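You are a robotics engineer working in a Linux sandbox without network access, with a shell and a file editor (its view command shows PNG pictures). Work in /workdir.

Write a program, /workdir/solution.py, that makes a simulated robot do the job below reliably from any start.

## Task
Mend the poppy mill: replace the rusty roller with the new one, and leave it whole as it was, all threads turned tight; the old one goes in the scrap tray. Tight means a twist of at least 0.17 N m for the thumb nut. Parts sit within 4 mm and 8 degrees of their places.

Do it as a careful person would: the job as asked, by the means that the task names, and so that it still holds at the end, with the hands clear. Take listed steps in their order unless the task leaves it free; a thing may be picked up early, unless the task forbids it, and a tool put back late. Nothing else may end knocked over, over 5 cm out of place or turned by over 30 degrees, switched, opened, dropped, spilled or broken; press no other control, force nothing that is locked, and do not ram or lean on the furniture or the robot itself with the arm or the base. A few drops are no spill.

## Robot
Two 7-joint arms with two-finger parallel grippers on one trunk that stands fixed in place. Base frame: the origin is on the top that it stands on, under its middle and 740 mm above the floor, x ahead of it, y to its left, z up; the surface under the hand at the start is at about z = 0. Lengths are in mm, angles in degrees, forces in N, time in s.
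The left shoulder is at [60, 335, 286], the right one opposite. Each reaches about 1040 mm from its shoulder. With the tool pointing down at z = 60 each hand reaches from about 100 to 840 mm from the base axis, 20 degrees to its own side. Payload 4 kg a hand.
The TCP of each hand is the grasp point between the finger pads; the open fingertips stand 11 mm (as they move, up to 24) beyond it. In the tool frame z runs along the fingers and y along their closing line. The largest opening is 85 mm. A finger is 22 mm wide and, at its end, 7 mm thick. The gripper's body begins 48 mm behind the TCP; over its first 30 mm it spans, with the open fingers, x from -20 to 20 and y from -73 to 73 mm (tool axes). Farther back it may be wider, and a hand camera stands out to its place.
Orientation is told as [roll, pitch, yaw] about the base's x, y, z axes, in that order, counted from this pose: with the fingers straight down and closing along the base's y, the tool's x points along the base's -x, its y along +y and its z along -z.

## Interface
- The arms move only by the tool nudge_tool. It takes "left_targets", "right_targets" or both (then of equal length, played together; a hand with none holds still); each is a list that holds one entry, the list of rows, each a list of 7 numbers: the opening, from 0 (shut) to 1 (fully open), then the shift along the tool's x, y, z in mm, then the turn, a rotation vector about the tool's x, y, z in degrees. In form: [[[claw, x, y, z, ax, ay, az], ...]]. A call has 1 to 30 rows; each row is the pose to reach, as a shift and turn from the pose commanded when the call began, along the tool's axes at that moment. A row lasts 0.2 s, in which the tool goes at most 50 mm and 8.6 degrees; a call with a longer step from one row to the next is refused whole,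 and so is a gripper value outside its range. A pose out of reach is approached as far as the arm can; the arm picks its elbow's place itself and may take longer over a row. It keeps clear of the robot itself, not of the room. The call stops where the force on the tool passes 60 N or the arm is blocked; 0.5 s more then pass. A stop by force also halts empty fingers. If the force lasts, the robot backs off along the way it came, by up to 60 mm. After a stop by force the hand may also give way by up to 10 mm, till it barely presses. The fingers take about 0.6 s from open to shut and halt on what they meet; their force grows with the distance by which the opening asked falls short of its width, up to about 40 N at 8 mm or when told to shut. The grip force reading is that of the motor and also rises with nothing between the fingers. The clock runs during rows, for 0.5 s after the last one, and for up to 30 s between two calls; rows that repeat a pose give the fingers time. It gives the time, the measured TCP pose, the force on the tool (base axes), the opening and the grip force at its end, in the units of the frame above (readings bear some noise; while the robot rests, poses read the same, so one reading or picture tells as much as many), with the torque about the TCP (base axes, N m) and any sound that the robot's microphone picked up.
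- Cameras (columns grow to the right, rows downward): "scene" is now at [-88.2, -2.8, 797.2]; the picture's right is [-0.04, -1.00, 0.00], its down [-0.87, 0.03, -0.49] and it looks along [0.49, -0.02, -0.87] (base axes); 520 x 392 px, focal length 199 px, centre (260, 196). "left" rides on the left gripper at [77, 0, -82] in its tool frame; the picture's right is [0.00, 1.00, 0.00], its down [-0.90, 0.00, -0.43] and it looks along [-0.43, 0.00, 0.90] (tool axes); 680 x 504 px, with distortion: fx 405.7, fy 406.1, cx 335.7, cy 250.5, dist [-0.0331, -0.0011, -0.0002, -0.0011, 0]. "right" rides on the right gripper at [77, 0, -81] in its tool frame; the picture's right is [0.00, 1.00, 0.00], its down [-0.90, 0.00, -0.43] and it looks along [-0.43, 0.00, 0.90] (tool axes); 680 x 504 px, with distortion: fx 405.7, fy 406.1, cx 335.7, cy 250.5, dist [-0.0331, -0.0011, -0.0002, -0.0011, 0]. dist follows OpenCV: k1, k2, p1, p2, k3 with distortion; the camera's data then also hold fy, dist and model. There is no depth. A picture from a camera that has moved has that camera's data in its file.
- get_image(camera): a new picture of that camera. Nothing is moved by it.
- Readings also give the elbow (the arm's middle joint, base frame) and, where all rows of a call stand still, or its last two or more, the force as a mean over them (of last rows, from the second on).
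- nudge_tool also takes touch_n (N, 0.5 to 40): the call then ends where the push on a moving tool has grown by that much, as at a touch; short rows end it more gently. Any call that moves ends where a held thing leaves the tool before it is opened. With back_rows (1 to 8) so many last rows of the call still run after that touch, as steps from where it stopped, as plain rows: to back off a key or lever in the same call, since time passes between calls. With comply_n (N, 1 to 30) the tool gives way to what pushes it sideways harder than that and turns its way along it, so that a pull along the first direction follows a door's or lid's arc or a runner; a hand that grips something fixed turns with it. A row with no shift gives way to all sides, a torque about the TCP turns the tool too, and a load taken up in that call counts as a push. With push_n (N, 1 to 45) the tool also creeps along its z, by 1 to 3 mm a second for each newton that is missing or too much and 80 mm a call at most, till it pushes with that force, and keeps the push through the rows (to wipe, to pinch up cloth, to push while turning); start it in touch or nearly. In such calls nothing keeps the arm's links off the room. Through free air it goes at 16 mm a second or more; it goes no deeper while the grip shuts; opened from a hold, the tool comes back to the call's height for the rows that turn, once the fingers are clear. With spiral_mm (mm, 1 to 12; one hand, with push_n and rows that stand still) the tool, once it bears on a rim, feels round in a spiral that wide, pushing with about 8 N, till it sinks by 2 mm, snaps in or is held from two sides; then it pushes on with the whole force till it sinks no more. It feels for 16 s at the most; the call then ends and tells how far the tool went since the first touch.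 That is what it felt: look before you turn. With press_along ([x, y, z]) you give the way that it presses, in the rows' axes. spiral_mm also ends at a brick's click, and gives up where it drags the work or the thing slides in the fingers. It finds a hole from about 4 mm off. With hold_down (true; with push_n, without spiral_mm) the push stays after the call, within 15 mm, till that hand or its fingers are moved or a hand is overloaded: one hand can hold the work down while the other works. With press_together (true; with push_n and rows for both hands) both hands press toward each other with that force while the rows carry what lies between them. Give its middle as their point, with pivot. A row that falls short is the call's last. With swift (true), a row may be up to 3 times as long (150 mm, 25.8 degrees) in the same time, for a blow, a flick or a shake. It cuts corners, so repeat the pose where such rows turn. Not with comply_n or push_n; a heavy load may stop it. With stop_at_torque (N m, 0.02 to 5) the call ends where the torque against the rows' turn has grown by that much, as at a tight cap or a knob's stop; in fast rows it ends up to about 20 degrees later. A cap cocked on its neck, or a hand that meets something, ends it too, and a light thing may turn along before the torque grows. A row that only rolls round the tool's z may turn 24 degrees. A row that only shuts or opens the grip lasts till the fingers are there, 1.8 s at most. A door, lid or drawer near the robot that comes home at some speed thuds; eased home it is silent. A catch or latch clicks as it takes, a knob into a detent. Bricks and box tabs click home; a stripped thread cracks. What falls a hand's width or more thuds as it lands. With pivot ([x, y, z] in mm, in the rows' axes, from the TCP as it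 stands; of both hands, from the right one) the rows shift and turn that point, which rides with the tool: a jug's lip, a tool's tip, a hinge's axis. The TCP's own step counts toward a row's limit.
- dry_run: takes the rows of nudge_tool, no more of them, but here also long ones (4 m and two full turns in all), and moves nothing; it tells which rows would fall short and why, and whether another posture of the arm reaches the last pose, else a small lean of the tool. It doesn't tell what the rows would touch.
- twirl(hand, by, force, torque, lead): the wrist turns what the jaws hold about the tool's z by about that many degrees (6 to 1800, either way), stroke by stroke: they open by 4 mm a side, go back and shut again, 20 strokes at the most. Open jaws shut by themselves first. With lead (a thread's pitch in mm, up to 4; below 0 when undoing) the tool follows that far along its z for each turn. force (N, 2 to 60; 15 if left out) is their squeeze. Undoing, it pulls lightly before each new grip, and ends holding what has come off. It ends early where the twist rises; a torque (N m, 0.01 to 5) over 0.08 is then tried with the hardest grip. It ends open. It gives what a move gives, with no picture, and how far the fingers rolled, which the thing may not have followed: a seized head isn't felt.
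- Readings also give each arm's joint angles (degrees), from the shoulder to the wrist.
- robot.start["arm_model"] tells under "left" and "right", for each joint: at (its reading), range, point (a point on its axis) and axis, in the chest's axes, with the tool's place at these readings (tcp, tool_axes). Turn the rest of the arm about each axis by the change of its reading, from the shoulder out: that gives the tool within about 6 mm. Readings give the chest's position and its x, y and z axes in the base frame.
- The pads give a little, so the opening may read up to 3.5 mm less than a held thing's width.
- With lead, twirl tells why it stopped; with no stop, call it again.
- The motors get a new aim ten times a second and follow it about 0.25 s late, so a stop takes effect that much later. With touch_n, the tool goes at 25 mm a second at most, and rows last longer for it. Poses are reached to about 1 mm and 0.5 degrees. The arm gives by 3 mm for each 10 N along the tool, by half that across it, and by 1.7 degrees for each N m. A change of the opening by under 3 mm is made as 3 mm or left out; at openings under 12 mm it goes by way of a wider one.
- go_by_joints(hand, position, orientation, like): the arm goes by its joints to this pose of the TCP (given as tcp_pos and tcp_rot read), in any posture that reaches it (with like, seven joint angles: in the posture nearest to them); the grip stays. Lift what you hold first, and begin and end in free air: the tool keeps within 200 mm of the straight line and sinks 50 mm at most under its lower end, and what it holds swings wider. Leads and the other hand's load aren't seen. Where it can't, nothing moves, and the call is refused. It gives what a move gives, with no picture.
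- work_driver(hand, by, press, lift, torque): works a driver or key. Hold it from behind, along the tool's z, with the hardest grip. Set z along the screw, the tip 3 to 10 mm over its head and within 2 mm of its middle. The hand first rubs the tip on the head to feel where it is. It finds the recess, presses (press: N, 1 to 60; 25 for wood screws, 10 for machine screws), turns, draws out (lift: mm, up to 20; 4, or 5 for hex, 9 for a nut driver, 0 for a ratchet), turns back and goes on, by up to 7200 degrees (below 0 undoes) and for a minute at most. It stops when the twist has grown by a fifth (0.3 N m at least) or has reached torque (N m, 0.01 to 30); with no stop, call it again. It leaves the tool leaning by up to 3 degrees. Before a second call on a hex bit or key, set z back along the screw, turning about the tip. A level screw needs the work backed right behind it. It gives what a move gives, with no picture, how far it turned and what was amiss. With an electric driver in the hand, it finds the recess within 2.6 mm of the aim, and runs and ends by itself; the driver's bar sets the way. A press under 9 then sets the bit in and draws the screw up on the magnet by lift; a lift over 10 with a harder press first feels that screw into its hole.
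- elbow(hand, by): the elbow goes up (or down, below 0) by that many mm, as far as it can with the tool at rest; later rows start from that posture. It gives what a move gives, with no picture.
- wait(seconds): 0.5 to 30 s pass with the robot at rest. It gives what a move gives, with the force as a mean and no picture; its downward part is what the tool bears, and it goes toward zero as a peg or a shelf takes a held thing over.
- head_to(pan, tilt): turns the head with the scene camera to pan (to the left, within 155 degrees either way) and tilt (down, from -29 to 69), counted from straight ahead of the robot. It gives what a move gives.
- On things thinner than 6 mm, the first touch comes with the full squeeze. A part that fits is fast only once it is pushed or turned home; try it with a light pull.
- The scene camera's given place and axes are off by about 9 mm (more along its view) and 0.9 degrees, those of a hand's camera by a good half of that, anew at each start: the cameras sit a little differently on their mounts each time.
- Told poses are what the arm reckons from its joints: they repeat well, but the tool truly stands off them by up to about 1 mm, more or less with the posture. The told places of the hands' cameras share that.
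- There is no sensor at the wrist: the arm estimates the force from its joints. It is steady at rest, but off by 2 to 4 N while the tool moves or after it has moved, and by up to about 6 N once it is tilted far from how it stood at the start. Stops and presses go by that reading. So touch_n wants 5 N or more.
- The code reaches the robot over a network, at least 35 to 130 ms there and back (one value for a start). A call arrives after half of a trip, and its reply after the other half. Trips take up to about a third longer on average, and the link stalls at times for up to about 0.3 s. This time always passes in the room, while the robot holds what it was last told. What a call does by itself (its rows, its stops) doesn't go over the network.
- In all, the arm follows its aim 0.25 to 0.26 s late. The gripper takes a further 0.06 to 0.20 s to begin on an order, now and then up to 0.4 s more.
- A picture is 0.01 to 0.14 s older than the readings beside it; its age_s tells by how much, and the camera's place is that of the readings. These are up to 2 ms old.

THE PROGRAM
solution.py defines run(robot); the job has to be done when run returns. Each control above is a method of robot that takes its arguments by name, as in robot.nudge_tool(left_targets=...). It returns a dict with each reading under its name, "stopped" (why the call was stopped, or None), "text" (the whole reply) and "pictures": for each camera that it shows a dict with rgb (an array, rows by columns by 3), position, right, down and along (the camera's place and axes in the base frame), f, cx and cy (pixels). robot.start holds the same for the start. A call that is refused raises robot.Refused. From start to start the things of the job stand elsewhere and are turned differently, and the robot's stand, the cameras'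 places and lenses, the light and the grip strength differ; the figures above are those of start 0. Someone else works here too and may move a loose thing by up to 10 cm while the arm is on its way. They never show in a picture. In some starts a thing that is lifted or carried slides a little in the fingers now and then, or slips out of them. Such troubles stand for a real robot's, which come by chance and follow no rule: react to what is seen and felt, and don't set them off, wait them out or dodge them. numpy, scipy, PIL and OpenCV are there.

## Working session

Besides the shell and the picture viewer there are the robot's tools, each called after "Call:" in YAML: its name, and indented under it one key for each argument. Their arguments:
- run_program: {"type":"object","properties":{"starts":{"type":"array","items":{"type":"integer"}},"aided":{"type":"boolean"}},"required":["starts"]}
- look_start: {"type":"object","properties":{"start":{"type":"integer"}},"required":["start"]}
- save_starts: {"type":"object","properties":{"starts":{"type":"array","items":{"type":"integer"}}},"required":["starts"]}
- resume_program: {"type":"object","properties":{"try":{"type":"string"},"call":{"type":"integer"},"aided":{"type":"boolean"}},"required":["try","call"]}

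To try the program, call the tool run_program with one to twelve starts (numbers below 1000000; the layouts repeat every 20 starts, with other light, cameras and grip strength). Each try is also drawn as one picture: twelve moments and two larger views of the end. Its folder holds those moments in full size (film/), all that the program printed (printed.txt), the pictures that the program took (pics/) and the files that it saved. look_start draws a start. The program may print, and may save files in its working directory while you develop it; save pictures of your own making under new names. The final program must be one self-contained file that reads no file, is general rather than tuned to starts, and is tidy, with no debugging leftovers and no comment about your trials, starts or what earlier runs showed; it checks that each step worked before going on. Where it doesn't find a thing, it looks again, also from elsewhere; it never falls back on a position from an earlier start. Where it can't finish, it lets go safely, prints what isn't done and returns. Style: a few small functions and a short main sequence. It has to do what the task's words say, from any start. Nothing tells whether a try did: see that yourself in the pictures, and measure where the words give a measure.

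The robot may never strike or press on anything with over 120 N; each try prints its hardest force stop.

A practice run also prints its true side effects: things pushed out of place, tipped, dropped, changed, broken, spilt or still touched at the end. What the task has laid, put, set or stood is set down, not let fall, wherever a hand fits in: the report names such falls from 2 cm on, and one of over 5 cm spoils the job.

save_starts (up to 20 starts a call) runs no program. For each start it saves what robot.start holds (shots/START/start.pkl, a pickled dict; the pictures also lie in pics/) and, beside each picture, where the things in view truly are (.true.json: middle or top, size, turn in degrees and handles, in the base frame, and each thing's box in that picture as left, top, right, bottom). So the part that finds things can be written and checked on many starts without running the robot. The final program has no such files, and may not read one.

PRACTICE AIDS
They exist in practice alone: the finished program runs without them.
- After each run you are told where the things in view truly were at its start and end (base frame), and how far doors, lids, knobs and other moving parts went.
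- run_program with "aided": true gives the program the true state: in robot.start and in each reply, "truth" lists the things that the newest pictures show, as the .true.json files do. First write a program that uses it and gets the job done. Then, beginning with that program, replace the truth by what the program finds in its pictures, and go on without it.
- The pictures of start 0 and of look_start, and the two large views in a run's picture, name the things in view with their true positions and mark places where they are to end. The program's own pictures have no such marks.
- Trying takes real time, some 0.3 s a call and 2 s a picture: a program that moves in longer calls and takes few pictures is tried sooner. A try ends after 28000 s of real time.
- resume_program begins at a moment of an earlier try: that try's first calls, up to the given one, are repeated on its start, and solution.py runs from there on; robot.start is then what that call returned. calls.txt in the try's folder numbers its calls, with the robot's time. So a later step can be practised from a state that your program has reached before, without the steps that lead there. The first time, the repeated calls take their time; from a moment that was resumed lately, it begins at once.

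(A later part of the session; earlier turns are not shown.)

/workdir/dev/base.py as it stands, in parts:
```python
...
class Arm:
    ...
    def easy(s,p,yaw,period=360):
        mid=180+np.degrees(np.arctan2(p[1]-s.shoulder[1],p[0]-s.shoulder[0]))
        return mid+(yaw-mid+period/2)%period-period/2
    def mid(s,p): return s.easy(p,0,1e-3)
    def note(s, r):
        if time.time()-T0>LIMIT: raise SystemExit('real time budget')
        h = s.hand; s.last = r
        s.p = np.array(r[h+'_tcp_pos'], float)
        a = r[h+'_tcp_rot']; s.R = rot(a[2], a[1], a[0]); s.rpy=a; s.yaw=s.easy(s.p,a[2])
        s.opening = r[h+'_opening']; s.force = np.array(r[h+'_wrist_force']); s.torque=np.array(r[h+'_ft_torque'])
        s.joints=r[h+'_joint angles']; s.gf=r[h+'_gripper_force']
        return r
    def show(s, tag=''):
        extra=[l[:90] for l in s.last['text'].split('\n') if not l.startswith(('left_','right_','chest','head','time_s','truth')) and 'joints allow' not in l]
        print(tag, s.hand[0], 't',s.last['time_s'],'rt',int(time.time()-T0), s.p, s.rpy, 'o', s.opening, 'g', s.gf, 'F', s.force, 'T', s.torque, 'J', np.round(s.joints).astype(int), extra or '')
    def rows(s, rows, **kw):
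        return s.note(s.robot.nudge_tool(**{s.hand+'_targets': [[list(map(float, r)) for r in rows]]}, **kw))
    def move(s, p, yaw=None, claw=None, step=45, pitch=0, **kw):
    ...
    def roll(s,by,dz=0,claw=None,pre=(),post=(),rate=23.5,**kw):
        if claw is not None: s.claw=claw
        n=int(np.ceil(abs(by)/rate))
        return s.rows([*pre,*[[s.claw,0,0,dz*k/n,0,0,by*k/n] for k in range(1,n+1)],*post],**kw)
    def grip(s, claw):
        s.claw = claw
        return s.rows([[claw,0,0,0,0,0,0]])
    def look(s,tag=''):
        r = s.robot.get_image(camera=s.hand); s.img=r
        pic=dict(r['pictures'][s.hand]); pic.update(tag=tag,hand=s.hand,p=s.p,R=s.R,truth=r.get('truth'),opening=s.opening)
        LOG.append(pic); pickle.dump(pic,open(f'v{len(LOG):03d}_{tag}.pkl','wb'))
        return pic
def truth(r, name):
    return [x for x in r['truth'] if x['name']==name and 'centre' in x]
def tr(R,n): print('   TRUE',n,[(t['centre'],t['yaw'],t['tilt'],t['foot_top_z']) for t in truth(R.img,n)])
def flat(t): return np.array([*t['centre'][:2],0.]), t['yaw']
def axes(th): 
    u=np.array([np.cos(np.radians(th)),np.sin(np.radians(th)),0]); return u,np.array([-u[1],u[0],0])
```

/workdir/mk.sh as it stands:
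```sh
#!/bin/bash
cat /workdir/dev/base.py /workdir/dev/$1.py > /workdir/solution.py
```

Call:
run_program:
  starts: [1,2,14,18]
  aided: true

```text
start 1: the program ran to its end; ended at 47 s after 44 calls; force stops 0; side effects: mill roller is still touched; picture: runs/007_start1/film.png
truly, at the start (base frame, mm): poppy mill stand middle [337.0, -49.0, 66.0], turned -61.0 degrees; crank roller middle [364.0, -60.0, 64.0], turned -61.0 degrees; roller middle [343.0, 277.0, 31.0], turned -52.0 degrees; bearing bridge middle [337.0, -49.0, 94.0], turned -61.0 degrees; poppy hopper middle [337.0, -49.0, 141.0], turned -61.0 degrees; thumb nut middle [317.0, -13.0, 114.0], turned -61.0 degrees; thumb nut middle [357.0, -84.0, 114.0], turned -61.0 degrees; rusty roller middle [322.0, -57.0, 76.0], turned -61.0 degrees; scrap tray top [322.0, -303.0, 18.0], turned -90.0 degrees; poppy mill leaflet middle [609.0, 97.0, 133.0], turned -91.0 degrees; poppy mill board middle [320.0, -38.0, 17.0], turned -90.0 degrees; scrap tray middle [322.0, -303.0, 25.0], turned -90.0 degrees
truly, at the end (base frame, mm): poppy mill stand middle [337.0, -49.0, 66.0], turned -61.0 degrees; crank roller middle [364.0, -60.0, 64.0], turned -61.0 degrees; roller middle [380.0, 400.0, 170.0], turned -90.0 degrees; bearing bridge middle [337.0, -49.0, 94.0], turned -61.0 degrees; poppy hopper middle [423.0, -322.0, 58.0], turned -90.0 degrees; thumb nut middle [317.0, -13.0, 114.0], turned -61.0 degrees; thumb nut middle [357.0, -84.0, 114.0], turned -61.0 degrees; rusty roller middle [321.0, -58.0, 76.0], turned -61.0 degrees; scrap tray top [322.0, -303.0, 18.0], turned -90.0 degrees; poppy mill board middle [320.0, -38.0, 17.0], turned -90.0 degrees; scrap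 tray middle [322.0, -303.0, 25.0], turned -90.0 degrees; poppy mill leaflet middle [609.0, 97.0, 133.0], turned -91.0 degrees
0 F [-0.2  1.2  0.8] T [ 0.    0.08 -0.23] J [57 24  6 83 -2 73 92] 
 l t 6.0 rt 11 [336.6 -48.9 269.9] [-0.1, 0.1, 125.7] o 85.1 g 0.1 F [0.1 0.1 0.7] T [ 0.28 -0.09  0.07] J [ 96  40  79  85 -39  86  36] 
 l t 8.3 rt 16 [337.  -49.2 270. ] [-0.1, -0.1, -144.1] o 85.1 g 0.0 F [ 0.6 -1.   0.4] T [ 0.28 -0.02 -0.1 ] J [ 97  54  99  85 -54 100 -42] 
   TRUE roller [([343.0, 277.0, 31.0], -52.0, 0, [14.0, 48.0])]
   TRUE roller [([343.0, 277.0, 31.0], -52.0, 0, [14.0, 48.0])]
   TRUE roller [([343.0, 277.0, 31.0], -52.0, 0, [14.0, 48.0])]
 l t 14.1 rt 28 [342.2 277.1  61.7] [-0.1, -0.1, -142.3] o 55.3 g 0.1 F [ 0.1 -0.6  1.9] T [ 0.01  0.04 -0.09] J [ 60  47  76 136 -64  52  23] 
grip l t 15.7 rt 31 [342.1 277.   61.8] [0.0, -0.1, -142.3] o 40.1 g 44.8 F [ 0.1 -0.5  1.8] T [ 0.    0.06 -0.06] J [ 60  46  76 136 -64  52  23] 
 l t 17.1 rt 35 [343.7 275.8 160.3] [0.0, -0.1, -142.3] o 40.1 g 44.8 F [-0.5 -0.9 -3. ] T [ 0.26 -0.01 -0.15] J [ 74  37  95 128 -42  63   7] 
   TRUE roller [([344.0, 276.0, 129.0], -52.0, 0, [112.0, 147.0])]
 l t 18.9 rt 40 [379.2 400.4 201. ] [-0.3, 0.1, -179.8] o 40.1 g 44.4 F [ 0.6 -1.4 -2.4] T [ 0.19  0.14 -0.08] J [ 48  24  81 118 -28  60  46] 
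   TRUE roller [([380.0, 400.0, 170.0], -90.0, 0, [153.0, 188.0])]
 r t 23.0 rt 52 [336.6 -48.8 270.9] [0.2, 0.2, -44.1] o 85.1 g 0.1 F [-0.6 -1.8  0.2] T [ 0.38 -0.13  0.13] J [ 29  15 -20  97   5  69  85] 
 r t 25.0 rt 57 [336.8 -49.3 271. ] [-0.1, -0.1, -134.0] o 85.1 g 0.0 F [-0.2 -0.7 -0.8] T [ 0.18 -0.06  0.06] J [ 81  17  48  98 -13  70  15] 
 r t 27.1 rt 63 [336.6 -49.3 271.1] [-0.2, -0.2, 136.0] o 85.1 g 0.1 F [ 0.1 -2.   0.3] T [ 0.28  0.09 -0.13] J [100  42  98  99 -42  88 -42] 
   TRUE poppy hopper [([337.0, -49.0, 141.0], -61.0, 0, [97.0, 184.0])]
lift r t 36.4 rt 83 [336.6 -48.8 219.8] [-0.2, 0.1, -61.0] o 58.0 g 44.4 F [-0.1  0.3 -2.2] T [ 0.05  0.01 -0.06] J [ 82  21  50 104 -18  63  94] 
   TRUE poppy hopper [([422.0, -322.0, 65.0], -89.0, 0, [21.0, 109.0])]
touch r t 42.1 rt 98 [ 422.4 -322.5   97.9] [0.0, 0.1, -89.9] o 58.0 g 44.2 F [ 1.3 -0.1  0.4] T [0.01 0.26 0.1 ] J [ 36  32  50 121 -37  43 127] ['stopped in row 8 (right hand): the force on the tool changed by as much as was asked; the ']
   TRUE poppy hopper [([423.0, -322.0, 58.0], -90.0, 0, [14.0, 101.0])]
   TRUE roller [([380.0, 400.0, 170.0], -90.0, 0, [153.0, 188.0])]
 l t 46.8 rt 111 [379.2 399.9 200.9] [-0.3, 0.1, -179.8] o 40.1 g 45.1 F [ 0.5 -1.4 -2.5] T [ 0.18  0.12 -0.07] J [ 48  24  81 118 -28  60  46]

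start 2: the program ran to its end; ended at 47 s after 44 calls; force stops 0; side effects: mill roller is still touched; picture: runs/007_start2/film.png
truly, at the start (base frame, mm): poppy mill stand middle [281.0, -37.0, 66.0], turned -57.0 degrees; crank roller middle [308.0, -46.0, 64.0], turned -57.0 degrees; roller middle [309.0, 188.0, 31.0], turned 95.0 degrees; bearing bridge middle [281.0, -37.0, 94.0], turned -57.0 degrees; poppy hopper middle [281.0, -37.0, 141.0], turned -57.0 degrees; thumb nut middle [259.0, -3.0, 114.0], turned -57.0 degrees; thumb nut middle [304.0, -72.0, 114.0], turned -57.0 degrees; rusty roller middle [266.0, -47.0, 76.0], turned -57.0 degrees; scrap tray top [337.0, -330.0, 18.0], turned -90.0 degrees; poppy mill leaflet middle [621.0, -87.0, 133.0], turned -90.0 degrees; scrap tray middle [337.0, -330.0, 25.0], turned -90.0 degrees; poppy mill board middle [339.0, -65.0, 17.0], turned -90.0 degrees
truly, at the end (base frame, mm): poppy mill stand middle [281.0, -37.0, 66.0], turned -57.0 degrees; crank roller middle [308.0, -46.0, 64.0], turned -57.0 degrees; roller middle [381.0, 399.0, 170.0], turned 90.0 degrees; bearing bridge middle [281.0, -37.0, 94.0], turned -57.0 degrees; poppy hopper middle [437.0, -350.0, 58.0], turned -90.0 degrees; thumb nut middle [259.0, -3.0, 114.0], turned -57.0 degrees; thumb nut middle [304.0, -72.0, 114.0], turned -57.0 degrees; rusty roller middle [267.0, -47.0, 76.0], turned -57.0 degrees; scrap tray top [337.0, -330.0, 18.0], turned -90.0 degrees; poppy mill board middle [339.0, -65.0, 17.0], turned -90.0 degrees; scrap tray middle [337.0, -330.0, 25.0], turned -90.0 degrees; poppy mill leaflet middle [621.0, -87.0, 133.0], turned -90.0 degrees
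 0.1 F [-2.   1.   0.5] T [-0.14 -0.29  0.13] J [ 40  20 -26  91   9  71  82] 
 l t 6.5 rt 12 [280.7 -37.4 269.6] [-0.1, -0.1, 120.7] o 85.1 g 0.0 F [-0.5 -0.1 -0.5] T [ 0.06 -0.08  0.18] J [ 90  22  45  92 -16  73  16] 
 l t 8.6 rt 16 [281.  -36.6 270.2] [0.1, 0.1, -149.0] o 85.1 g 0.0 F [ 0.4 -0.5 -0.6] T [-0.02  0.17  0.08] J [109  46  95  93 -45  91 -44] 
   TRUE roller [([309.0, 188.0, 31.0], 95.0, 0, [14.0, 48.0])]
   TRUE roller [([309.0, 188.0, 31.0], 95.0, 0, [14.0, 48.0])]
   TRUE roller [([309.0, 188.0, 31.0], 95.0, 0, [14.0, 48.0])]
 l t 14.1 rt 28 [308.9 187.6  61.8] [0.5, 0.0, -175.0] o 55.2 g 0.1 F [-2.2 -0.4  0.2] T [ 0.02 -0.3   0.11] J [ 73  37  62 136 -58  39  29] 
grip l t 15.2 rt 30 [308.7 188.   61.7] [0.5, 0.0, -174.9] o 40.0 g 42.6 F [-1.9 -0.3 -0.1] T [-0.06 -0.28  0.04] J [ 73  37  62 137 -58  39  29] 
 l t 16.6 rt 35 [308.6 187.5 160.2] [0.0, -0.3, -174.8] o 40.0 g 43.2 F [-1.6 -1.5 -4.2] T [ 0.14 -0.16  0.13] J [ 92  27  85 129 -34  54   8] 
   TRUE roller [([309.0, 188.0, 129.0], 95.0, 1, [112.0, 147.0])]
 l t 18.6 rt 40 [380.9 399.4 200.7] [-0.4, 0.2, 179.9] o 40.0 g 43.5 F [-0.7 -0.3 -3. ] T [-0.03 -0.03  0.11] J [ 46  21  76 118 -24  58  42] 
   TRUE roller [([381.0, 400.0, 170.0], 90.0, 1, [152.0, 188.0])]
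 r t 22.6 rt 53 [279.9 -36.7 268.7] [0.1, -0.4, -36.4] o 85.1 g 0.1 F [ 0.4 -1.   0.9] T [ 0.24  0.05 -0.17] J [101  15  60 104 -13  69 107] 
 r t 24.6 rt 59 [280.6 -37.  268.6] [0.4, 0.3, -126.5] o 85.1 g 0.0 F [ 0.3 -0.2 -0.2] T [-0.02 -0.02 -0.26] J [112  42 103 104 -41  88  51] 
 r t 26.7 rt 64 [280.3 -37.  268.6] [0.1, 0.1, 143.4] o 85.1 g 0.1 F [ 1.  -0.2  0.7] T [ 0.03  0.32 -0.19] J [103  62 121 104 -53 109 -21] 
   TRUE poppy hopper [([281.0, -37.0, 141.0], -57.0, 0, [97.0, 184.0])]
lift r t 35.8 rt 86 [281.  -37.1 220. ] [0.0, -0.1, -56.9] o 57.5 g 43.3 F [0.6 0.4 0.6] T [-0.04  0.1  -0.33] J [107  27  76 110 -28  66 103] 
   TRUE poppy hopper [([436.0, -349.0, 66.0], -90.0, 0, [22.0, 109.0])]
touch r t 42.0 rt 102 [ 437.1 -349.6   97.2] [-0.2, 0.2, -90.0] o 57.5 g 42.4 F [ 0.8 -0.4  0.5] T [-0.05  0.16 -0.16] J [ 38  39  61 118 -45  51 139] ['stopped in row 8 (right hand): the force on the tool changed by as much as was asked; the ']
   TRUE poppy hopper [([437.0, -350.0, 58.0], -90.0, 0, [14.0, 101.0])]
   TRUE roller [([381.0, 399.0, 170.0], 90.0, 1, [152.0, 188.0])]
 l t 46.9 rt 117 [380.9 399.1 200.7] [-0.4, 0.2, 179.9] o 40.0 g 43.2 F [-0.9 -0.4 -2.7] T [-0.03 -0.05  0.1 ] J [ 46  21  76 118 -24  58  42]

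start 14: the program ran to its end; ended at 50 s after 44 calls; force stops 0; side effects: mill roller is still touched; picture: runs/007_start14/film.png
truly, at the start (base frame, mm): poppy mill stand middle [365.0, -59.0, 66.0], turned -59.0 degrees; crank roller middle [392.0, -69.0, 64.0], turned -59.0 degrees; roller middle [337.0, 202.0, 33.0], turned -93.0 degrees; bearing bridge middle [365.0, -59.0, 94.0], turned -59.0 degrees; poppy hopper middle [365.0, -59.0, 141.0], turned -59.0 degrees; thumb nut middle [344.0, -24.0, 114.0], turned -59.0 degrees; thumb nut middle [386.0, -94.0, 114.0], turned -59.0 degrees; rusty roller middle [350.0, -68.0, 76.0], turned -59.0 degrees; scrap tray top [310.0, -297.0, 18.0], turned -93.0 degrees; scrap tray middle [310.0, -297.0, 25.0], turned -93.0 degrees; poppy mill leaflet middle [635.0, -50.0, 133.0], turned -90.0 degrees; poppy mill board middle [324.0, -32.0, 17.0], turned -93.0 degrees
truly, at the end (base frame, mm): poppy mill stand middle [365.0, -59.0, 66.0], turned -59.0 degrees; crank roller middle [392.0, -69.0, 64.0], turned -59.0 degrees; roller middle [380.0, 400.0, 169.0], turned -90.0 degrees; bearing bridge middle [365.0, -59.0, 94.0], turned -59.0 degrees; poppy hopper middle [411.0, -317.0, 58.0], turned -90.0 degrees; thumb nut middle [344.0, -24.0, 114.0], turned -59.0 degrees; thumb nut middle [386.0, -94.0, 114.0], turned -59.0 degrees; rusty roller middle [350.0, -68.0, 76.0], turned -59.0 degrees; scrap tray top [310.0, -297.0, 18.0], turned -93.0 degrees; poppy mill board middle [324.0, -32.0, 17.0], turned -93.0 degrees; poppy mill leaflet middle [635.0, -50.0, 133.0], turned -90.0 degrees; scrap tray middle [310.0, -297.0, 25.0], turned -93.0 degrees
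.7 0.5 0.5] T [-0.02  0.09 -0.04] J [52 27  0 78  0 75 91] 
 l t 6.5 rt 12 [365.  -59.8 269.6] [0.1, 0.0, 127.7] o 85.1 g 0.1 F [-1.5  2.1 -0.5] T [-0.35 -0.26 -0.07] J [ 90  41  73  80 -39  87  33] 
 l t 8.9 rt 17 [364.8 -58.8 269.9] [-0.2, -0.2, -142.3] o 85.1 g 0.1 F [0.5 0.8 0.6] T [-0.06  0.03 -0.09] J [ 92  53  93  80 -54  99 -46] 
   TRUE roller [([337.0, 202.0, 33.0], -93.0, 9, [14.0, 52.0])]
   TRUE roller [([337.0, 202.0, 33.0], -93.0, 9, [14.0, 52.0])]
   TRUE roller [([337.0, 202.0, 33.0], -93.0, 9, [14.0, 52.0])]
 l t 15.1 rt 29 [336.4 201.7  64. ] [0.0, 0.1, 177.0] o 55.2 g 0.1 F [0.5 1.6 1.2] T [-0.14  0.15 -0.05] J [ 67  37  60 133 -54  40  37] 
grip l t 16.3 rt 31 [336.4 201.9  64.1] [0.0, 0.1, 177.0] o 40.0 g 40.9 F [0.5 1.4 0.7] T [-0.05  0.13 -0.04] J [ 67  37  60 133 -54  40  37] 
 l t 17.9 rt 35 [337.2 202.1 159.7] [-0.1, 0.1, 177.0] o 40.0 g 40.6 F [-0.3  0.7 -4.5] T [-0.12 -0.1  -0.06] J [ 83  26  79 126 -33  53  19] 
   TRUE roller [([338.0, 202.0, 128.0], -93.0, 9, [109.0, 148.0])]
 l t 19.8 rt 40 [380.2 399.4 199.8] [-0.1, -0.1, -179.6] o 40.0 g 40.3 F [-0.6  0.1 -3.6] T [-0.1  -0.21  0.07] J [ 46  22  76 118 -25  59  43] 
   TRUE roller [([380.0, 400.0, 169.0], -90.0, 9, [150.0, 189.0])]
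 r t 24.0 rt 52 [364.8 -58.3 270.9] [0.2, 0.2, -47.9] o 85.1 g 0.0 F [-0.8  2.6  1.1] T [-0.32 -0.23  0.07] J [-106  -21 -131   94  -17   72  111] 
 r t 26.2 rt 57 [365.1 -59.  271.4] [0.0, 0.2, -138.1] o 85.1 g 0.1 F [0.4 2.9 0.7] T [-0.25  0.02  0.1 ] J [-91 -48 -81  94 -48  94  51] 
 r t 28.6 rt 63 [365.1 -59.1 271.2] [-0.1, -0.1, 132.0] o 85.1 g 0.1 F [-0.6  2.   0.2] T [-0.19  0.02  0.08] J [-96 -64 -63  94 -60 113 -26] 
   TRUE poppy hopper [([365.0, -59.0, 141.0], -59.0, 0, [97.0, 184.0])]
lift r t 38.8 rt 85 [364.8 -59.4 220. ] [-0.1, 0.1, -59.0] o 57.5 g 40.0 F [-0.4  4.4 -0.7] T [-0.45 -0.04 -0.09] J [ -96  -33 -110  100  -33   71  115] 
   TRUE poppy hopper [([410.0, -317.0, 65.0], -90.0, 0, [21.0, 109.0])]
touch r t 44.7 rt 99 [ 410.  -316.3   97. ] [0.1, -0.1, -90.0] o 57.5 g 40.5 F [-1.   1.9  0.5] T [-0.22 -0.24  0.2 ] J [-138  -39 -116  120  -47   50  139] ['stopped in row 8 (right hand): the force on the tool changed by as much as was asked; the ']
   TRUE poppy hopper [([411.0, -317.0, 58.0], -90.0, 0, [14.0, 101.0])]
   TRUE roller [([380.0, 400.0, 169.0], -90.0, 9, [149.0, 188.0])]
 l t 49.5 rt 113 [379.7 399.7 200.1] [-0.1, -0.1, -179.7] o 40.0 g 40.7 F [-0.7  1.  -3.2] T [-0.06 -0.14 -0.05] J [ 46  22  76 118 -25  59  43]

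start 18: the program ran to its end; ended at 51 s after 44 calls; force stops 0; side effects: mill roller is still touched; picture: runs/007_start18/film.png
truly, at the start (base frame, mm): poppy mill stand middle [338.0, -148.0, 66.0], turned -63.0 degrees; crank roller middle [364.0, -160.0, 64.0], turned -63.0 degrees; roller middle [322.0, 220.0, 31.0], turned -180.0 degrees; bearing bridge middle [338.0, -148.0, 94.0], turned -63.0 degrees; poppy hopper middle [338.0, -148.0, 141.0], turned -63.0 degrees; thumb nut middle [319.0, -111.0, 114.0], turned -63.0 degrees; thumb nut middle [357.0, -184.0, 114.0], turned -63.0 degrees; rusty roller middle [322.0, -156.0, 76.0], turned -63.0 degrees; scrap tray top [287.0, -339.0, 18.0], turned -90.0 degrees; poppy mill leaflet middle [577.0, -102.0, 133.0], turned -90.0 degrees; scrap tray middle [287.0, -339.0, 25.0], turned -90.0 degrees; poppy mill board middle [288.0, -74.0, 17.0], turned -90.0 degrees
truly, at the end (base frame, mm): poppy mill stand middle [338.0, -148.0, 66.0], turned -63.0 degrees; crank roller middle [364.0, -160.0, 64.0], turned -63.0 degrees; roller middle [377.0, 399.0, 170.0], turned -90.0 degrees; bearing bridge middle [338.0, -148.0, 94.0], turned -63.0 degrees; poppy hopper middle [387.0, -358.0, 58.0], turned -90.0 degrees; thumb nut middle [319.0, -111.0, 114.0], turned -63.0 degrees; thumb nut middle [357.0, -184.0, 114.0], turned -63.0 degrees; rusty roller middle [322.0, -156.0, 76.0], turned -63.0 degrees; scrap tray top [287.0, -339.0, 18.0], turned -90.0 degrees; poppy mill board middle [288.0, -74.0, 17.0], turned -90.0 degrees; poppy mill leaflet middle [577.0, -102.0, 133.0], turned -90.0 degrees; scrap tray middle [287.0, -339.0, 25.0], turned -90.0 degrees
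 1.2 -1.3 -0.3] T [ 0.23  0.17 -0.09] J [ 53  36 -14  64   8  81  85] 
 l t 6.3 rt 12 [ 338.1 -148.4  270.1] [0.2, 0.1, 119.7] o 85.2 g 0.1 F [ 0.8  0.1 -0.4] T [-0.02 -0.03 -0.09] J [ 87  43  60  66 -36  89  25] 
 l t 8.7 rt 17 [ 338.3 -148.4  270.1] [0.2, 0.1, -150.3] o 85.2 g 0.0 F [0.2 0.3 0.9] T [ 0.03 -0.13  0.06] J [ 92  51  79  66 -50  97 -57] 
   TRUE roller [([322.0, 220.0, 31.0], -180.0, 9, [11.0, 50.0])]
   TRUE roller [([322.0, 220.0, 31.0], -180.0, 9, [11.0, 50.0])]
   TRUE roller [([380.0, 221.0, 31.0], -179.0, 4, [13.0, 49.0])]
 l t 16.6 rt 32 [379.6 220.4  61.4] [0.0, 0.2, 90.9] o 55.2 g 0.3 F [0.6 0.7 0. ] T [ 0.06  0.06 -0.08] J [ 51  34  44 127 -44  35 115] 
grip l t 18.3 rt 36 [379.6 220.5  61.6] [0.0, 0.2, 90.9] o 40.0 g 44.6 F [1.1 0.6 0.1] T [ 0.05  0.06 -0.1 ] J [ 51  34  44 127 -44  35 115] 
 l t 19.8 rt 40 [379.9 221.6 159.7] [-0.1, -0.1, 90.9] o 40.0 g 44.5 F [ 0.7 -0.1 -4.4] T [0.09 0.11 0.1 ] J [ 64  23  59 120 -25  50  99] 
   TRUE roller [([380.0, 224.0, 130.0], -179.0, 9, [110.0, 149.0])]
 l t 23.0 rt 47 [379.7 399.3 200.7] [-0.2, 0.0, -179.8] o 40.0 g 44.7 F [ 1.2 -0.8 -3.3] T [0.14 0.16 0.07] J [ 50  29  87 118 -33  64  53] 
   TRUE roller [([377.0, 399.0, 170.0], -90.0, 9, [150.0, 189.0])]
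 r t 26.8 rt 57 [ 338.7 -147.4  269.9] [0.0, 0.0, -56.0] o 85.2 g 0.0 F [-0.5  0.4  1.3] T [ 0.08 -0.21 -0.06] J [ 61   6  31 108  -3  67  95] 
 r t 29.1 rt 63 [ 338.3 -147.5  270.3] [0.0, 0.0, -145.9] o 85.2 g 0.1 F [-0.5 -0.4  0.8] T [ 0.13 -0.19 -0.02] J [101  19  88 109 -20  71  28] 
 r t 31.1 rt 68 [ 338.2 -148.   269.5] [-0.1, 0.0, 123.7] o 85.2 g 0.1 F [ 0.2 -0.8  1.6] T [ 0.12 -0.13 -0.04] J [ 96  43 110 109 -40  89 -35] 
   TRUE poppy hopper [([338.0, -148.0, 141.0], -63.0, 0, [97.0, 184.0])]
lift r t 40.7 rt 89 [ 338.6 -148.2  219.4] [0.0, -0.2, -62.9] o 58.0 g 44.6 F [-0.1 -2.   0.9] T [ 0.37 -0.06 -0.14] J [ 82  14  60 115 -14  59 101] 
   TRUE poppy hopper [([388.0, -359.0, 66.0], -90.0, 0, [22.0, 109.0])]
touch r t 46.5 rt 103 [ 386.6 -358.5   97.4] [0.0, 0.1, -90.1] o 58.0 g 44.6 F [-0.6  0.   2.4] T [ 0.16 -0.06 -0.06] J [ 34  30  54 127 -38  41 136] ['stopped in row 9 (right hand): the force on the tool changed by as much as was asked; the ']
   TRUE poppy hopper [([387.0, -358.0, 58.0], -90.0, 0, [14.0, 101.0])]
   TRUE roller [([377.0, 399.0, 170.0], -90.0, 9, [150.0, 189.0])]
 l t 51.0 rt 116 [379.8 399.2 200.7] [-0.2, 0.1, -179.9] o 40.0 g 44.4 F [ 1.2 -1.1 -3.3] T [0.17 0.18 0.08] J [ 50  29  87 118 -33  64  53]
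```

```bash
cd /workdir; ls -l --time-style=full-iso runs/0{07,08,09,10}*/{solution.py,printed.txt} | cut -c30-
```

```text
 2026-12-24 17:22:01.634447999 +0000 runs/007_start1/printed.txt
 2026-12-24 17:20:08.928822496 +0000 runs/007_start1/solution.py
 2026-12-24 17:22:08.568428889 +0000 runs/007_start14/printed.txt
 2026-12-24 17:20:14.546799694 +0000 runs/007_start14/solution.py
 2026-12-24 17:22:11.793920126 +0000 runs/007_start18/printed.txt
 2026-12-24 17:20:14.049030758 +0000 runs/007_start18/solution.py
 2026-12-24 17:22:11.153039157 +0000 runs/007_start2/printed.txt
 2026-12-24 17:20:12.974086629 +0000 runs/007_start2/solution.pyls: cannot access 'runs/008*/solution.py': No such file or directory
ls: cannot access 'runs/008*/printed.txt': No such file or directory
ls: cannot access 'runs/009*/solution.py': No such file or directory
ls: cannot access 'runs/009*/printed.txt': No such file or directory
ls: cannot access 'runs/010*/solution.py': No such file or directory
ls: cannot access 'runs/010*/printed.txt': No such file or directory
```

```bash
cd /workdir; cat >> dev/base.py <<'E'
_f=open('log.txt','w'); _p=print
def print(*a): _p(*a,file=_f,flush=True)
E
cat > dev/e5.py <<'E'
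LIMIT=1900
def near(R,name,p): return min(truth(R.img,name),key=lambda t:np.linalg.norm(np.array(t['centre'][:2])-p[:2]))
def down(R,P,yaw,z,tag):
    R.move(P+Z*R.p[2],yaw); R.move(P+Z*(z+6),yaw); R.move(P+Z*(z-5),yaw,touch_n=5,step=1.5); R.show('touch '+tag)
def fetch(R,name,P,yaw,z,claw,tag,turn=True):
    R.move(P+Z*max(R.p[2],190),yaw,claw=1); R.look(tag+'far')
    for dz in (50,0):
        t=near(R,name,P); P,a=flat(t)
        if turn: yaw=yaw+(a-yaw+90)%180-90
        R.move(P+Z*(z+50),yaw,claw=claw)
        if dz: R.look(tag+'near')
    R.move(P+Z*z,yaw); R.look(tag+'at'); R.grip(0); R.show('grip '+tag)
def run(robot):
    L, R = Arm(robot,'left'), Arm(robot,'right')
    c,th=flat(truth(robot.start,'poppy mill stand')[0]); tray,ty=flat(truth(robot.start,'scrap tray')[0]); ro,ry=flat(truth(robot.start,'roller')[0])
    u,v=axes(th); variant=int(c[0])%2; print('variant',variant)
    L.move([380,420,330],60)
    R.note(L.last)
    R.move(c+Z*290,th+60); R.look('cal'); R.move(c+Z*290,th-90); R.look('cal')
    R.move(c+Z*230,th); R.look('cal'); R.move(c+Z*180,th); R.grip(0); R.look('hopperheld'); R.move(c+Z*220,th,step=15)
    PH=tray+[100,-75,0]; PB=tray+[100,45,0]; PN=[tray+[40,-110,0],tray+[-5,-110,0]]
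    down(R,PH,-90,97,'hopper'); R.grip(1); R.move(PH+Z*200)
    for sg,P in zip((1,-1),PN):
        n=c+u*41*sg; y0=R.mid(n)-120
        R.move(n+Z*200,y0+120,claw=0.42); R.look('nuts'); R.move(n+Z*165,y0); R.look('nuts'); R.move(n+Z*133.5,y0); R.move(n+Z*133.5,y0); R.show(); R.look('nutat')
        for k in range(13):
            R.grip(0); 
            if k==0: R.show('nutgrip')
            R.roll(-258,-.72,post=[[0,0,0,-3.72,0,0,-258]]*2); R.show('undo')
            if k%3==0 or k>7: R.look('nutheld'); tr(R,'thumb nut')
            if k>6 and R.force[2]>-3.5: break
            R.roll(258,3,claw=.4,pre=[[0,0,0,3,0,0,0],[.4,0,0,3,0,0,0]]) if False else R.rows([[0,0,0,3,0,0,0],[.4,0,0,3,0,0,0]]+[[.4,0,0,3,0,0,258*j/11] for j in range(1,12)])
        R.move(R.p+Z*25,step=8,touch_n=12); R.show('off'); R.look('nutheld')
        down(R,P,-90,41.5,'nut'); R.grip(.5); R.move(P+Z*100); R.look('nutpark'); tr(R,'thumb nut'); R.move(P+Z*180)
    fetch(R,'bearing bridge',c,th,114,.85,'bridge'); R.look('bridgeheld')
    R.move(c+Z*144,th,step=4); R.show('lift'); R.look('bridgeheld'); R.move(c+Z*170,th)
    down(R,PB,-90,46,'bridge'); R.grip(.85); R.move(PB+Z*120); R.look('bridgepark'); tr(R,'bearing bridge'); R.move(PB+Z*200,claw=1)
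    R.move(c+Z*200,th); R.look('open')
    s=c-v*17.5
    R.move(s+Z*200,th-90); R.look('open'); R.move(s+Z*150,th-90,claw=.58); R.look('open')
    R.move(s+Z*107,th-90,touch_n=8,step=5); R.show('at rusty'); R.look('rustyat'); R.grip(0); R.show('grip'); R.move(s+Z*135,step=5); R.show('lift'); R.move(s+Z*180); R.look('rustyheld'); tr(R,'rusty roller')
    down(R,tray,ty-90,66,'tray'); R.grip(.65); R.move(tray+Z*200); R.look('tray'); tr(R,'rusty roller'); R.move([380,-400,250],-90)
    L.note(R.last)
    L.move(s+Z*220,th+270); L.look('empty'); L.move(s+Z*160); L.look('empty')
    L.move(ro+Z*200,L.easy(ro,ry+90,180)); L.look('roller')
    for z in (120,90,90):
        ro,ry=flat(truth(L.img,'roller')[0]); ry=L.easy(ro,ry+90,180)
        L.move(ro+Z*z,ry,claw=.65); L.look('roller'); tr(L,'roller')
    L.move(ro+Z*62,ry); L.grip(0); L.show('grip'); L.move(ro+Z*180); L.look('rollerheld')
    L.move(s+Z*180,th+270); L.look('rollerheld'); e=flat(truth(L.img,'roller')[0])[0]-s; print('err',e); s=s-e*(np.linalg.norm(e)>1.5)
    L.move(s+Z*140,th+270); L.look('rollerheld'); L.move(s+Z*102,th+270,touch_n=6,step=3); L.show('seated'); L.look('rollerheld'); tr(L,'roller'); L.grip(.58); L.move(s+Z*200); L.look('newin'); tr(L,'roller')
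    L.move([380,420,300],120); R.note(L.last)
    fetch(R,'bearing bridge',PB,-90,46,.85,'bridgep'); R.move(R.p+Z*125); R.move(c+Z*170,th); R.look('bridgeheld'); R.move(c+Z*140,th); R.look('bridgeheld'); tr(R,'bearing bridge')
    R.move(c+Z*110,th,touch_n=6,step=2); R.show('bridge down'); R.look('bridgeheld'); tr(R,'bearing bridge')
    if R.p[2]>117: R.rows([[0]*7]*3,push_n=8,spiral_mm=4); R.show('spiral'); R.look('bridgeheld'); tr(R,'bearing bridge')
    R.grip(.85); R.move(c+Z*190); R.look('bridgeon'); tr(R,'bearing bridge')
    for sg,P in zip((1,-1),PN):
        n=c+u*41*sg; y0=R.mid(n)+130
        fetch(R,'thumb nut',P,-90,41.5,.5,'nutp',False); R.move(R.p+Z*130); R.move(n+Z*170,y0); R.look('nutheld'); R.move(n+Z*150,y0); R.look('nutheld'); tr(R,'thumb nut')
        R.move(n+Z*134,y0,touch_n=5,step=1.5); R.show('nut down'); R.look('nutheld'); tr(R,'thumb nut')
        if R.p[2]>143: R.rows([[0]*7]*3,push_n=8,spiral_mm=4); R.show('spiral'); R.look('nutheld'); tr(R,'thumb nut')
        for k in range(11 if variant else 7):
            g=0 if k<2 else 21.5/85
            R.grip(g); R.show('grip')
            R.roll(258,.72+(k==1),post=[[g,0,0,.72+(k==1),0,0,258]],**(dict(stop_at_torque=.3) if k>1 else {})); R.show('do up'); R.look('nutheld'); tr(R,'thumb nut')
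            stop=R.last['stopped']; back=y0-R.yaw
            R.roll(-back,0,claw=.4,pre=[[.4,0,0,0,0,0,0]])
            if stop: break
        for k in range(2):
            R.note(robot.twirl(hand='right',by=900,force=20,torque=0.3 if sg>0 else .5,lead=1.0)); R.show('twirl'); R.look('nutat'); tr(R,'thumb nut')
            if 'stopped' in R.last['text']: break
        R.claw=.45; R.move(R.p+Z*50)
    fetch(R,'poppy hopper',PH,-90,97,1,'hopperp'); R.move(R.p+Z*130); R.move(c+Z*225,th); R.move(c+Z*200,th); R.look('hopperheld'); R.move(c+Z*176,th,touch_n=5,step=2); R.show('hopper down')
    if R.p[2]>184: R.rows([[0]*7]*3,push_n=8,spiral_mm=4); R.show('spiral')
    R.grip(1); R.move(c+Z*290); R.look('end'); tr(R,'poppy hopper')
E
./mk.sh e5
```

```text
(no output)
```

Call:
run_program:
  starts: [0,2,7,15]
  aided: true

```text
start 0: the program ran to its end; ended at 602 s after 300 calls; force stops 1, the hardest at 60 N; side effects: none; picture: runs/008_start0/film.png
truly, at the start (base frame, mm): poppy mill stand middle [306.0, 30.0, 66.0], turned -111.0 degrees; crank roller middle [315.0, 3.0, 64.0], turned -111.0 degrees; roller middle [374.0, 234.0, 31.0], turned -101.0 degrees; bearing bridge middle [306.0, 30.0, 94.0], turned -111.0 degrees; poppy hopper middle [306.0, 30.0, 141.0], turned -111.0 degrees; thumb nut middle [321.0, 69.0, 114.0], turned -111.0 degrees; rusty roller middle [290.0, 36.0, 76.0], turned -111.0 degrees; scrap tray top [303.0, -277.0, 18.0], turned -90.0 degrees; poppy mill leaflet middle [585.0, -50.0, 133.0], turned -90.0 degrees; scrap tray middle [303.0, -277.0, 25.0], turned -90.0 degrees; poppy mill board middle [301.0, -12.0, 17.0], turned -90.0 degrees
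truly, at the end (base frame, mm): poppy mill stand middle [307.0, 30.0, 66.0], turned -111.0 degrees; crank roller middle [315.0, 3.0, 64.0], turned -111.0 degrees; roller middle [290.0, 36.0, 76.0], turned -110.0 degrees; bearing bridge middle [307.0, 30.0, 94.0], turned -111.0 degrees; poppy hopper middle [419.0, -335.0, 38.0], turned -56.0 degrees; thumb nut middle [321.0, 68.0, 114.0], turned 126.0 degrees; thumb nut middle [292.0, -8.0, 114.0], turned -5.0 degrees; rusty roller middle [305.0, -277.0, 35.0], turned -89.0 degrees; scrap tray top [303.0, -277.0, 18.0], turned -90.0 degrees; poppy mill board middle [301.0, -12.0, 17.0], turned -90.0 degrees; poppy mill leaflet middle [585.0, -50.0, 133.0], turned -90.0 degrees; scrap tray middle [303.0, -277.0, 25.0], turned -90.0 degrees

start 2: the program ran to its end; ended at 566 s after 316 calls; force stops 1, the hardest at 73 N; side effects: mill roller on the floor; picture: runs/008_start2/film.png
truly, at the start (base frame, mm): poppy mill stand middle [281.0, -37.0, 66.0], turned -57.0 degrees; crank roller middle [308.0, -46.0, 64.0], turned -57.0 degrees; roller middle [309.0, 188.0, 31.0], turned 95.0 degrees; bearing bridge middle [281.0, -37.0, 94.0], turned -57.0 degrees; poppy hopper middle [281.0, -37.0, 141.0], turned -57.0 degrees; thumb nut middle [259.0, -3.0, 114.0], turned -57.0 degrees; thumb nut middle [304.0, -72.0, 114.0], turned -57.0 degrees; rusty roller middle [266.0, -47.0, 76.0], turned -57.0 degrees; scrap tray top [337.0, -330.0, 18.0], turned -90.0 degrees; poppy mill leaflet middle [621.0, -87.0, 133.0], turned -90.0 degrees; scrap tray middle [337.0, -330.0, 25.0], turned -90.0 degrees; poppy mill board middle [339.0, -65.0, 17.0], turned -90.0 degrees
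truly, at the end (base frame, mm): poppy mill stand middle [305.0, -4.0, 66.0], turned -104.0 degrees; crank roller middle [318.0, -29.0, 64.0], turned -104.0 degrees; roller middle [-172.0, -295.0, -723.0], turned -17.0 degrees; bearing bridge middle [305.0, -4.0, 94.0], turned -104.0 degrees; poppy hopper middle [459.0, 4.0, 38.0], turned 30.0 degrees; thumb nut middle [315.0, 36.0, 114.0], turned -104.0 degrees; thumb nut middle [295.0, -43.0, 114.0], turned -104.0 degrees; rusty roller middle [288.0, 2.0, 76.0], turned -104.0 degrees; scrap tray top [337.0, -330.0, 18.0], turned -90.0 degrees; poppy mill board middle [339.0, -65.0, 17.0], turned -90.0 degrees; poppy mill leaflet middle [621.0, -87.0, 133.0], turned -90.0 degrees; scrap tray middle [337.0, -330.0, 25.0], turned -90.0 degrees

start 7: the program ran to its end; ended at 641 s after 307 calls; force stops 1, the hardest at 60 N; side effects: none; picture: runs/008_start7/film.png
truly, at the start (base frame, mm): poppy mill stand middle [266.0, 10.0, 66.0], turned -106.0 degrees; crank roller middle [277.0, -17.0, 64.0], turned -106.0 degrees; roller middle [414.0, 249.0, 31.0], turned -54.0 degrees; bearing bridge middle [266.0, 10.0, 94.0], turned -106.0 degrees; poppy hopper middle [266.0, 10.0, 141.0], turned -106.0 degrees; thumb nut middle [277.0, 49.0, 114.0], turned -106.0 degrees; thumb nut middle [255.0, -30.0, 114.0], turned -106.0 degrees; rusty roller middle [249.0, 14.0, 76.0], turned -106.0 degrees; scrap tray top [337.0, -297.0, 18.0], turned -89.0 degrees; scrap tray middle [337.0, -297.0, 25.0], turned -89.0 degrees; poppy mill board middle [334.0, -32.0, 17.0], turned -89.0 degrees; poppy mill leaflet middle [633.0, 8.0, 133.0], turned -90.0 degrees
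truly, at the end (base frame, mm): poppy mill stand middle [265.0, 9.0, 66.0], turned -106.0 degrees; crank roller middle [276.0, -18.0, 64.0], turned -106.0 degrees; roller middle [249.0, 14.0, 76.0], turned -106.0 degrees; bearing bridge middle [267.0, 9.0, 94.0], turned -106.0 degrees; poppy hopper middle [452.0, -389.0, 58.0], turned -89.0 degrees; thumb nut middle [266.0, 4.0, 97.0], turned -95.0 degrees; thumb nut middle [327.0, -423.0, 23.0], turned -162.0 degrees; rusty roller middle [336.0, -297.0, 35.0], turned -89.0 degrees; scrap tray top [337.0, -296.0, 18.0], turned -89.0 degrees; scrap tray middle [337.0, -296.0, 25.0], turned -89.0 degrees; poppy mill board middle [334.0, -31.0, 17.0], turned -89.0 degrees; poppy mill leaflet middle [633.0, 8.0, 133.0], turned -90.0 degrees

start 15: the program ran to its end; ended at 669 s after 330 calls; force stops 1, the hardest at 60 N; side effects: none; picture: runs/008_start15/film.png
truly, at the start (base frame, mm): poppy mill stand middle [267.0, 42.0, 66.0], turned -107.0 degrees; crank roller middle [277.0, 16.0, 64.0], turned -107.0 degrees; roller middle [371.0, 332.0, 31.0], turned -72.0 degrees; bearing bridge middle [267.0, 42.0, 94.0], turned -107.0 degrees; poppy hopper middle [267.0, 42.0, 141.0], turned -107.0 degrees; thumb nut middle [279.0, 82.0, 114.0], turned -107.0 degrees; thumb nut middle [255.0, 3.0, 114.0], turned -107.0 degrees; rusty roller middle [250.0, 48.0, 76.0], turned -107.0 degrees; scrap tray top [310.0, -215.0, 18.0], turned -90.0 degrees; poppy mill leaflet middle [585.0, 50.0, 133.0], turned -90.0 degrees; poppy mill board middle [310.0, 50.0, 17.0], turned -90.0 degrees; scrap tray middle [310.0, -215.0, 25.0], turned -90.0 degrees
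truly, at the end (base frame, mm): poppy mill stand middle [266.0, 42.0, 66.0], turned -107.0 degrees; crank roller middle [277.0, 16.0, 64.0], turned -107.0 degrees; roller middle [250.0, 47.0, 76.0], turned -107.0 degrees; bearing bridge middle [266.0, 41.0, 94.0], turned -107.0 degrees; poppy hopper middle [429.0, -273.0, 38.0], turned -53.0 degrees; thumb nut middle [278.0, 82.0, 114.0], turned 9.0 degrees; thumb nut middle [254.0, 3.0, 114.0], turned -101.0 degrees; rusty roller middle [311.0, -214.0, 35.0], turned -90.0 degrees; scrap tray top [310.0, -215.0, 18.0], turned -90.0 degrees; poppy mill board middle [310.0, 50.0, 17.0], turned -90.0 degrees; poppy mill leaflet middle [585.0, 50.0, 133.0], turned -90.0 degrees; scrap tray middle [310.0, -215.0, 25.0], turned -90.0 degrees
```

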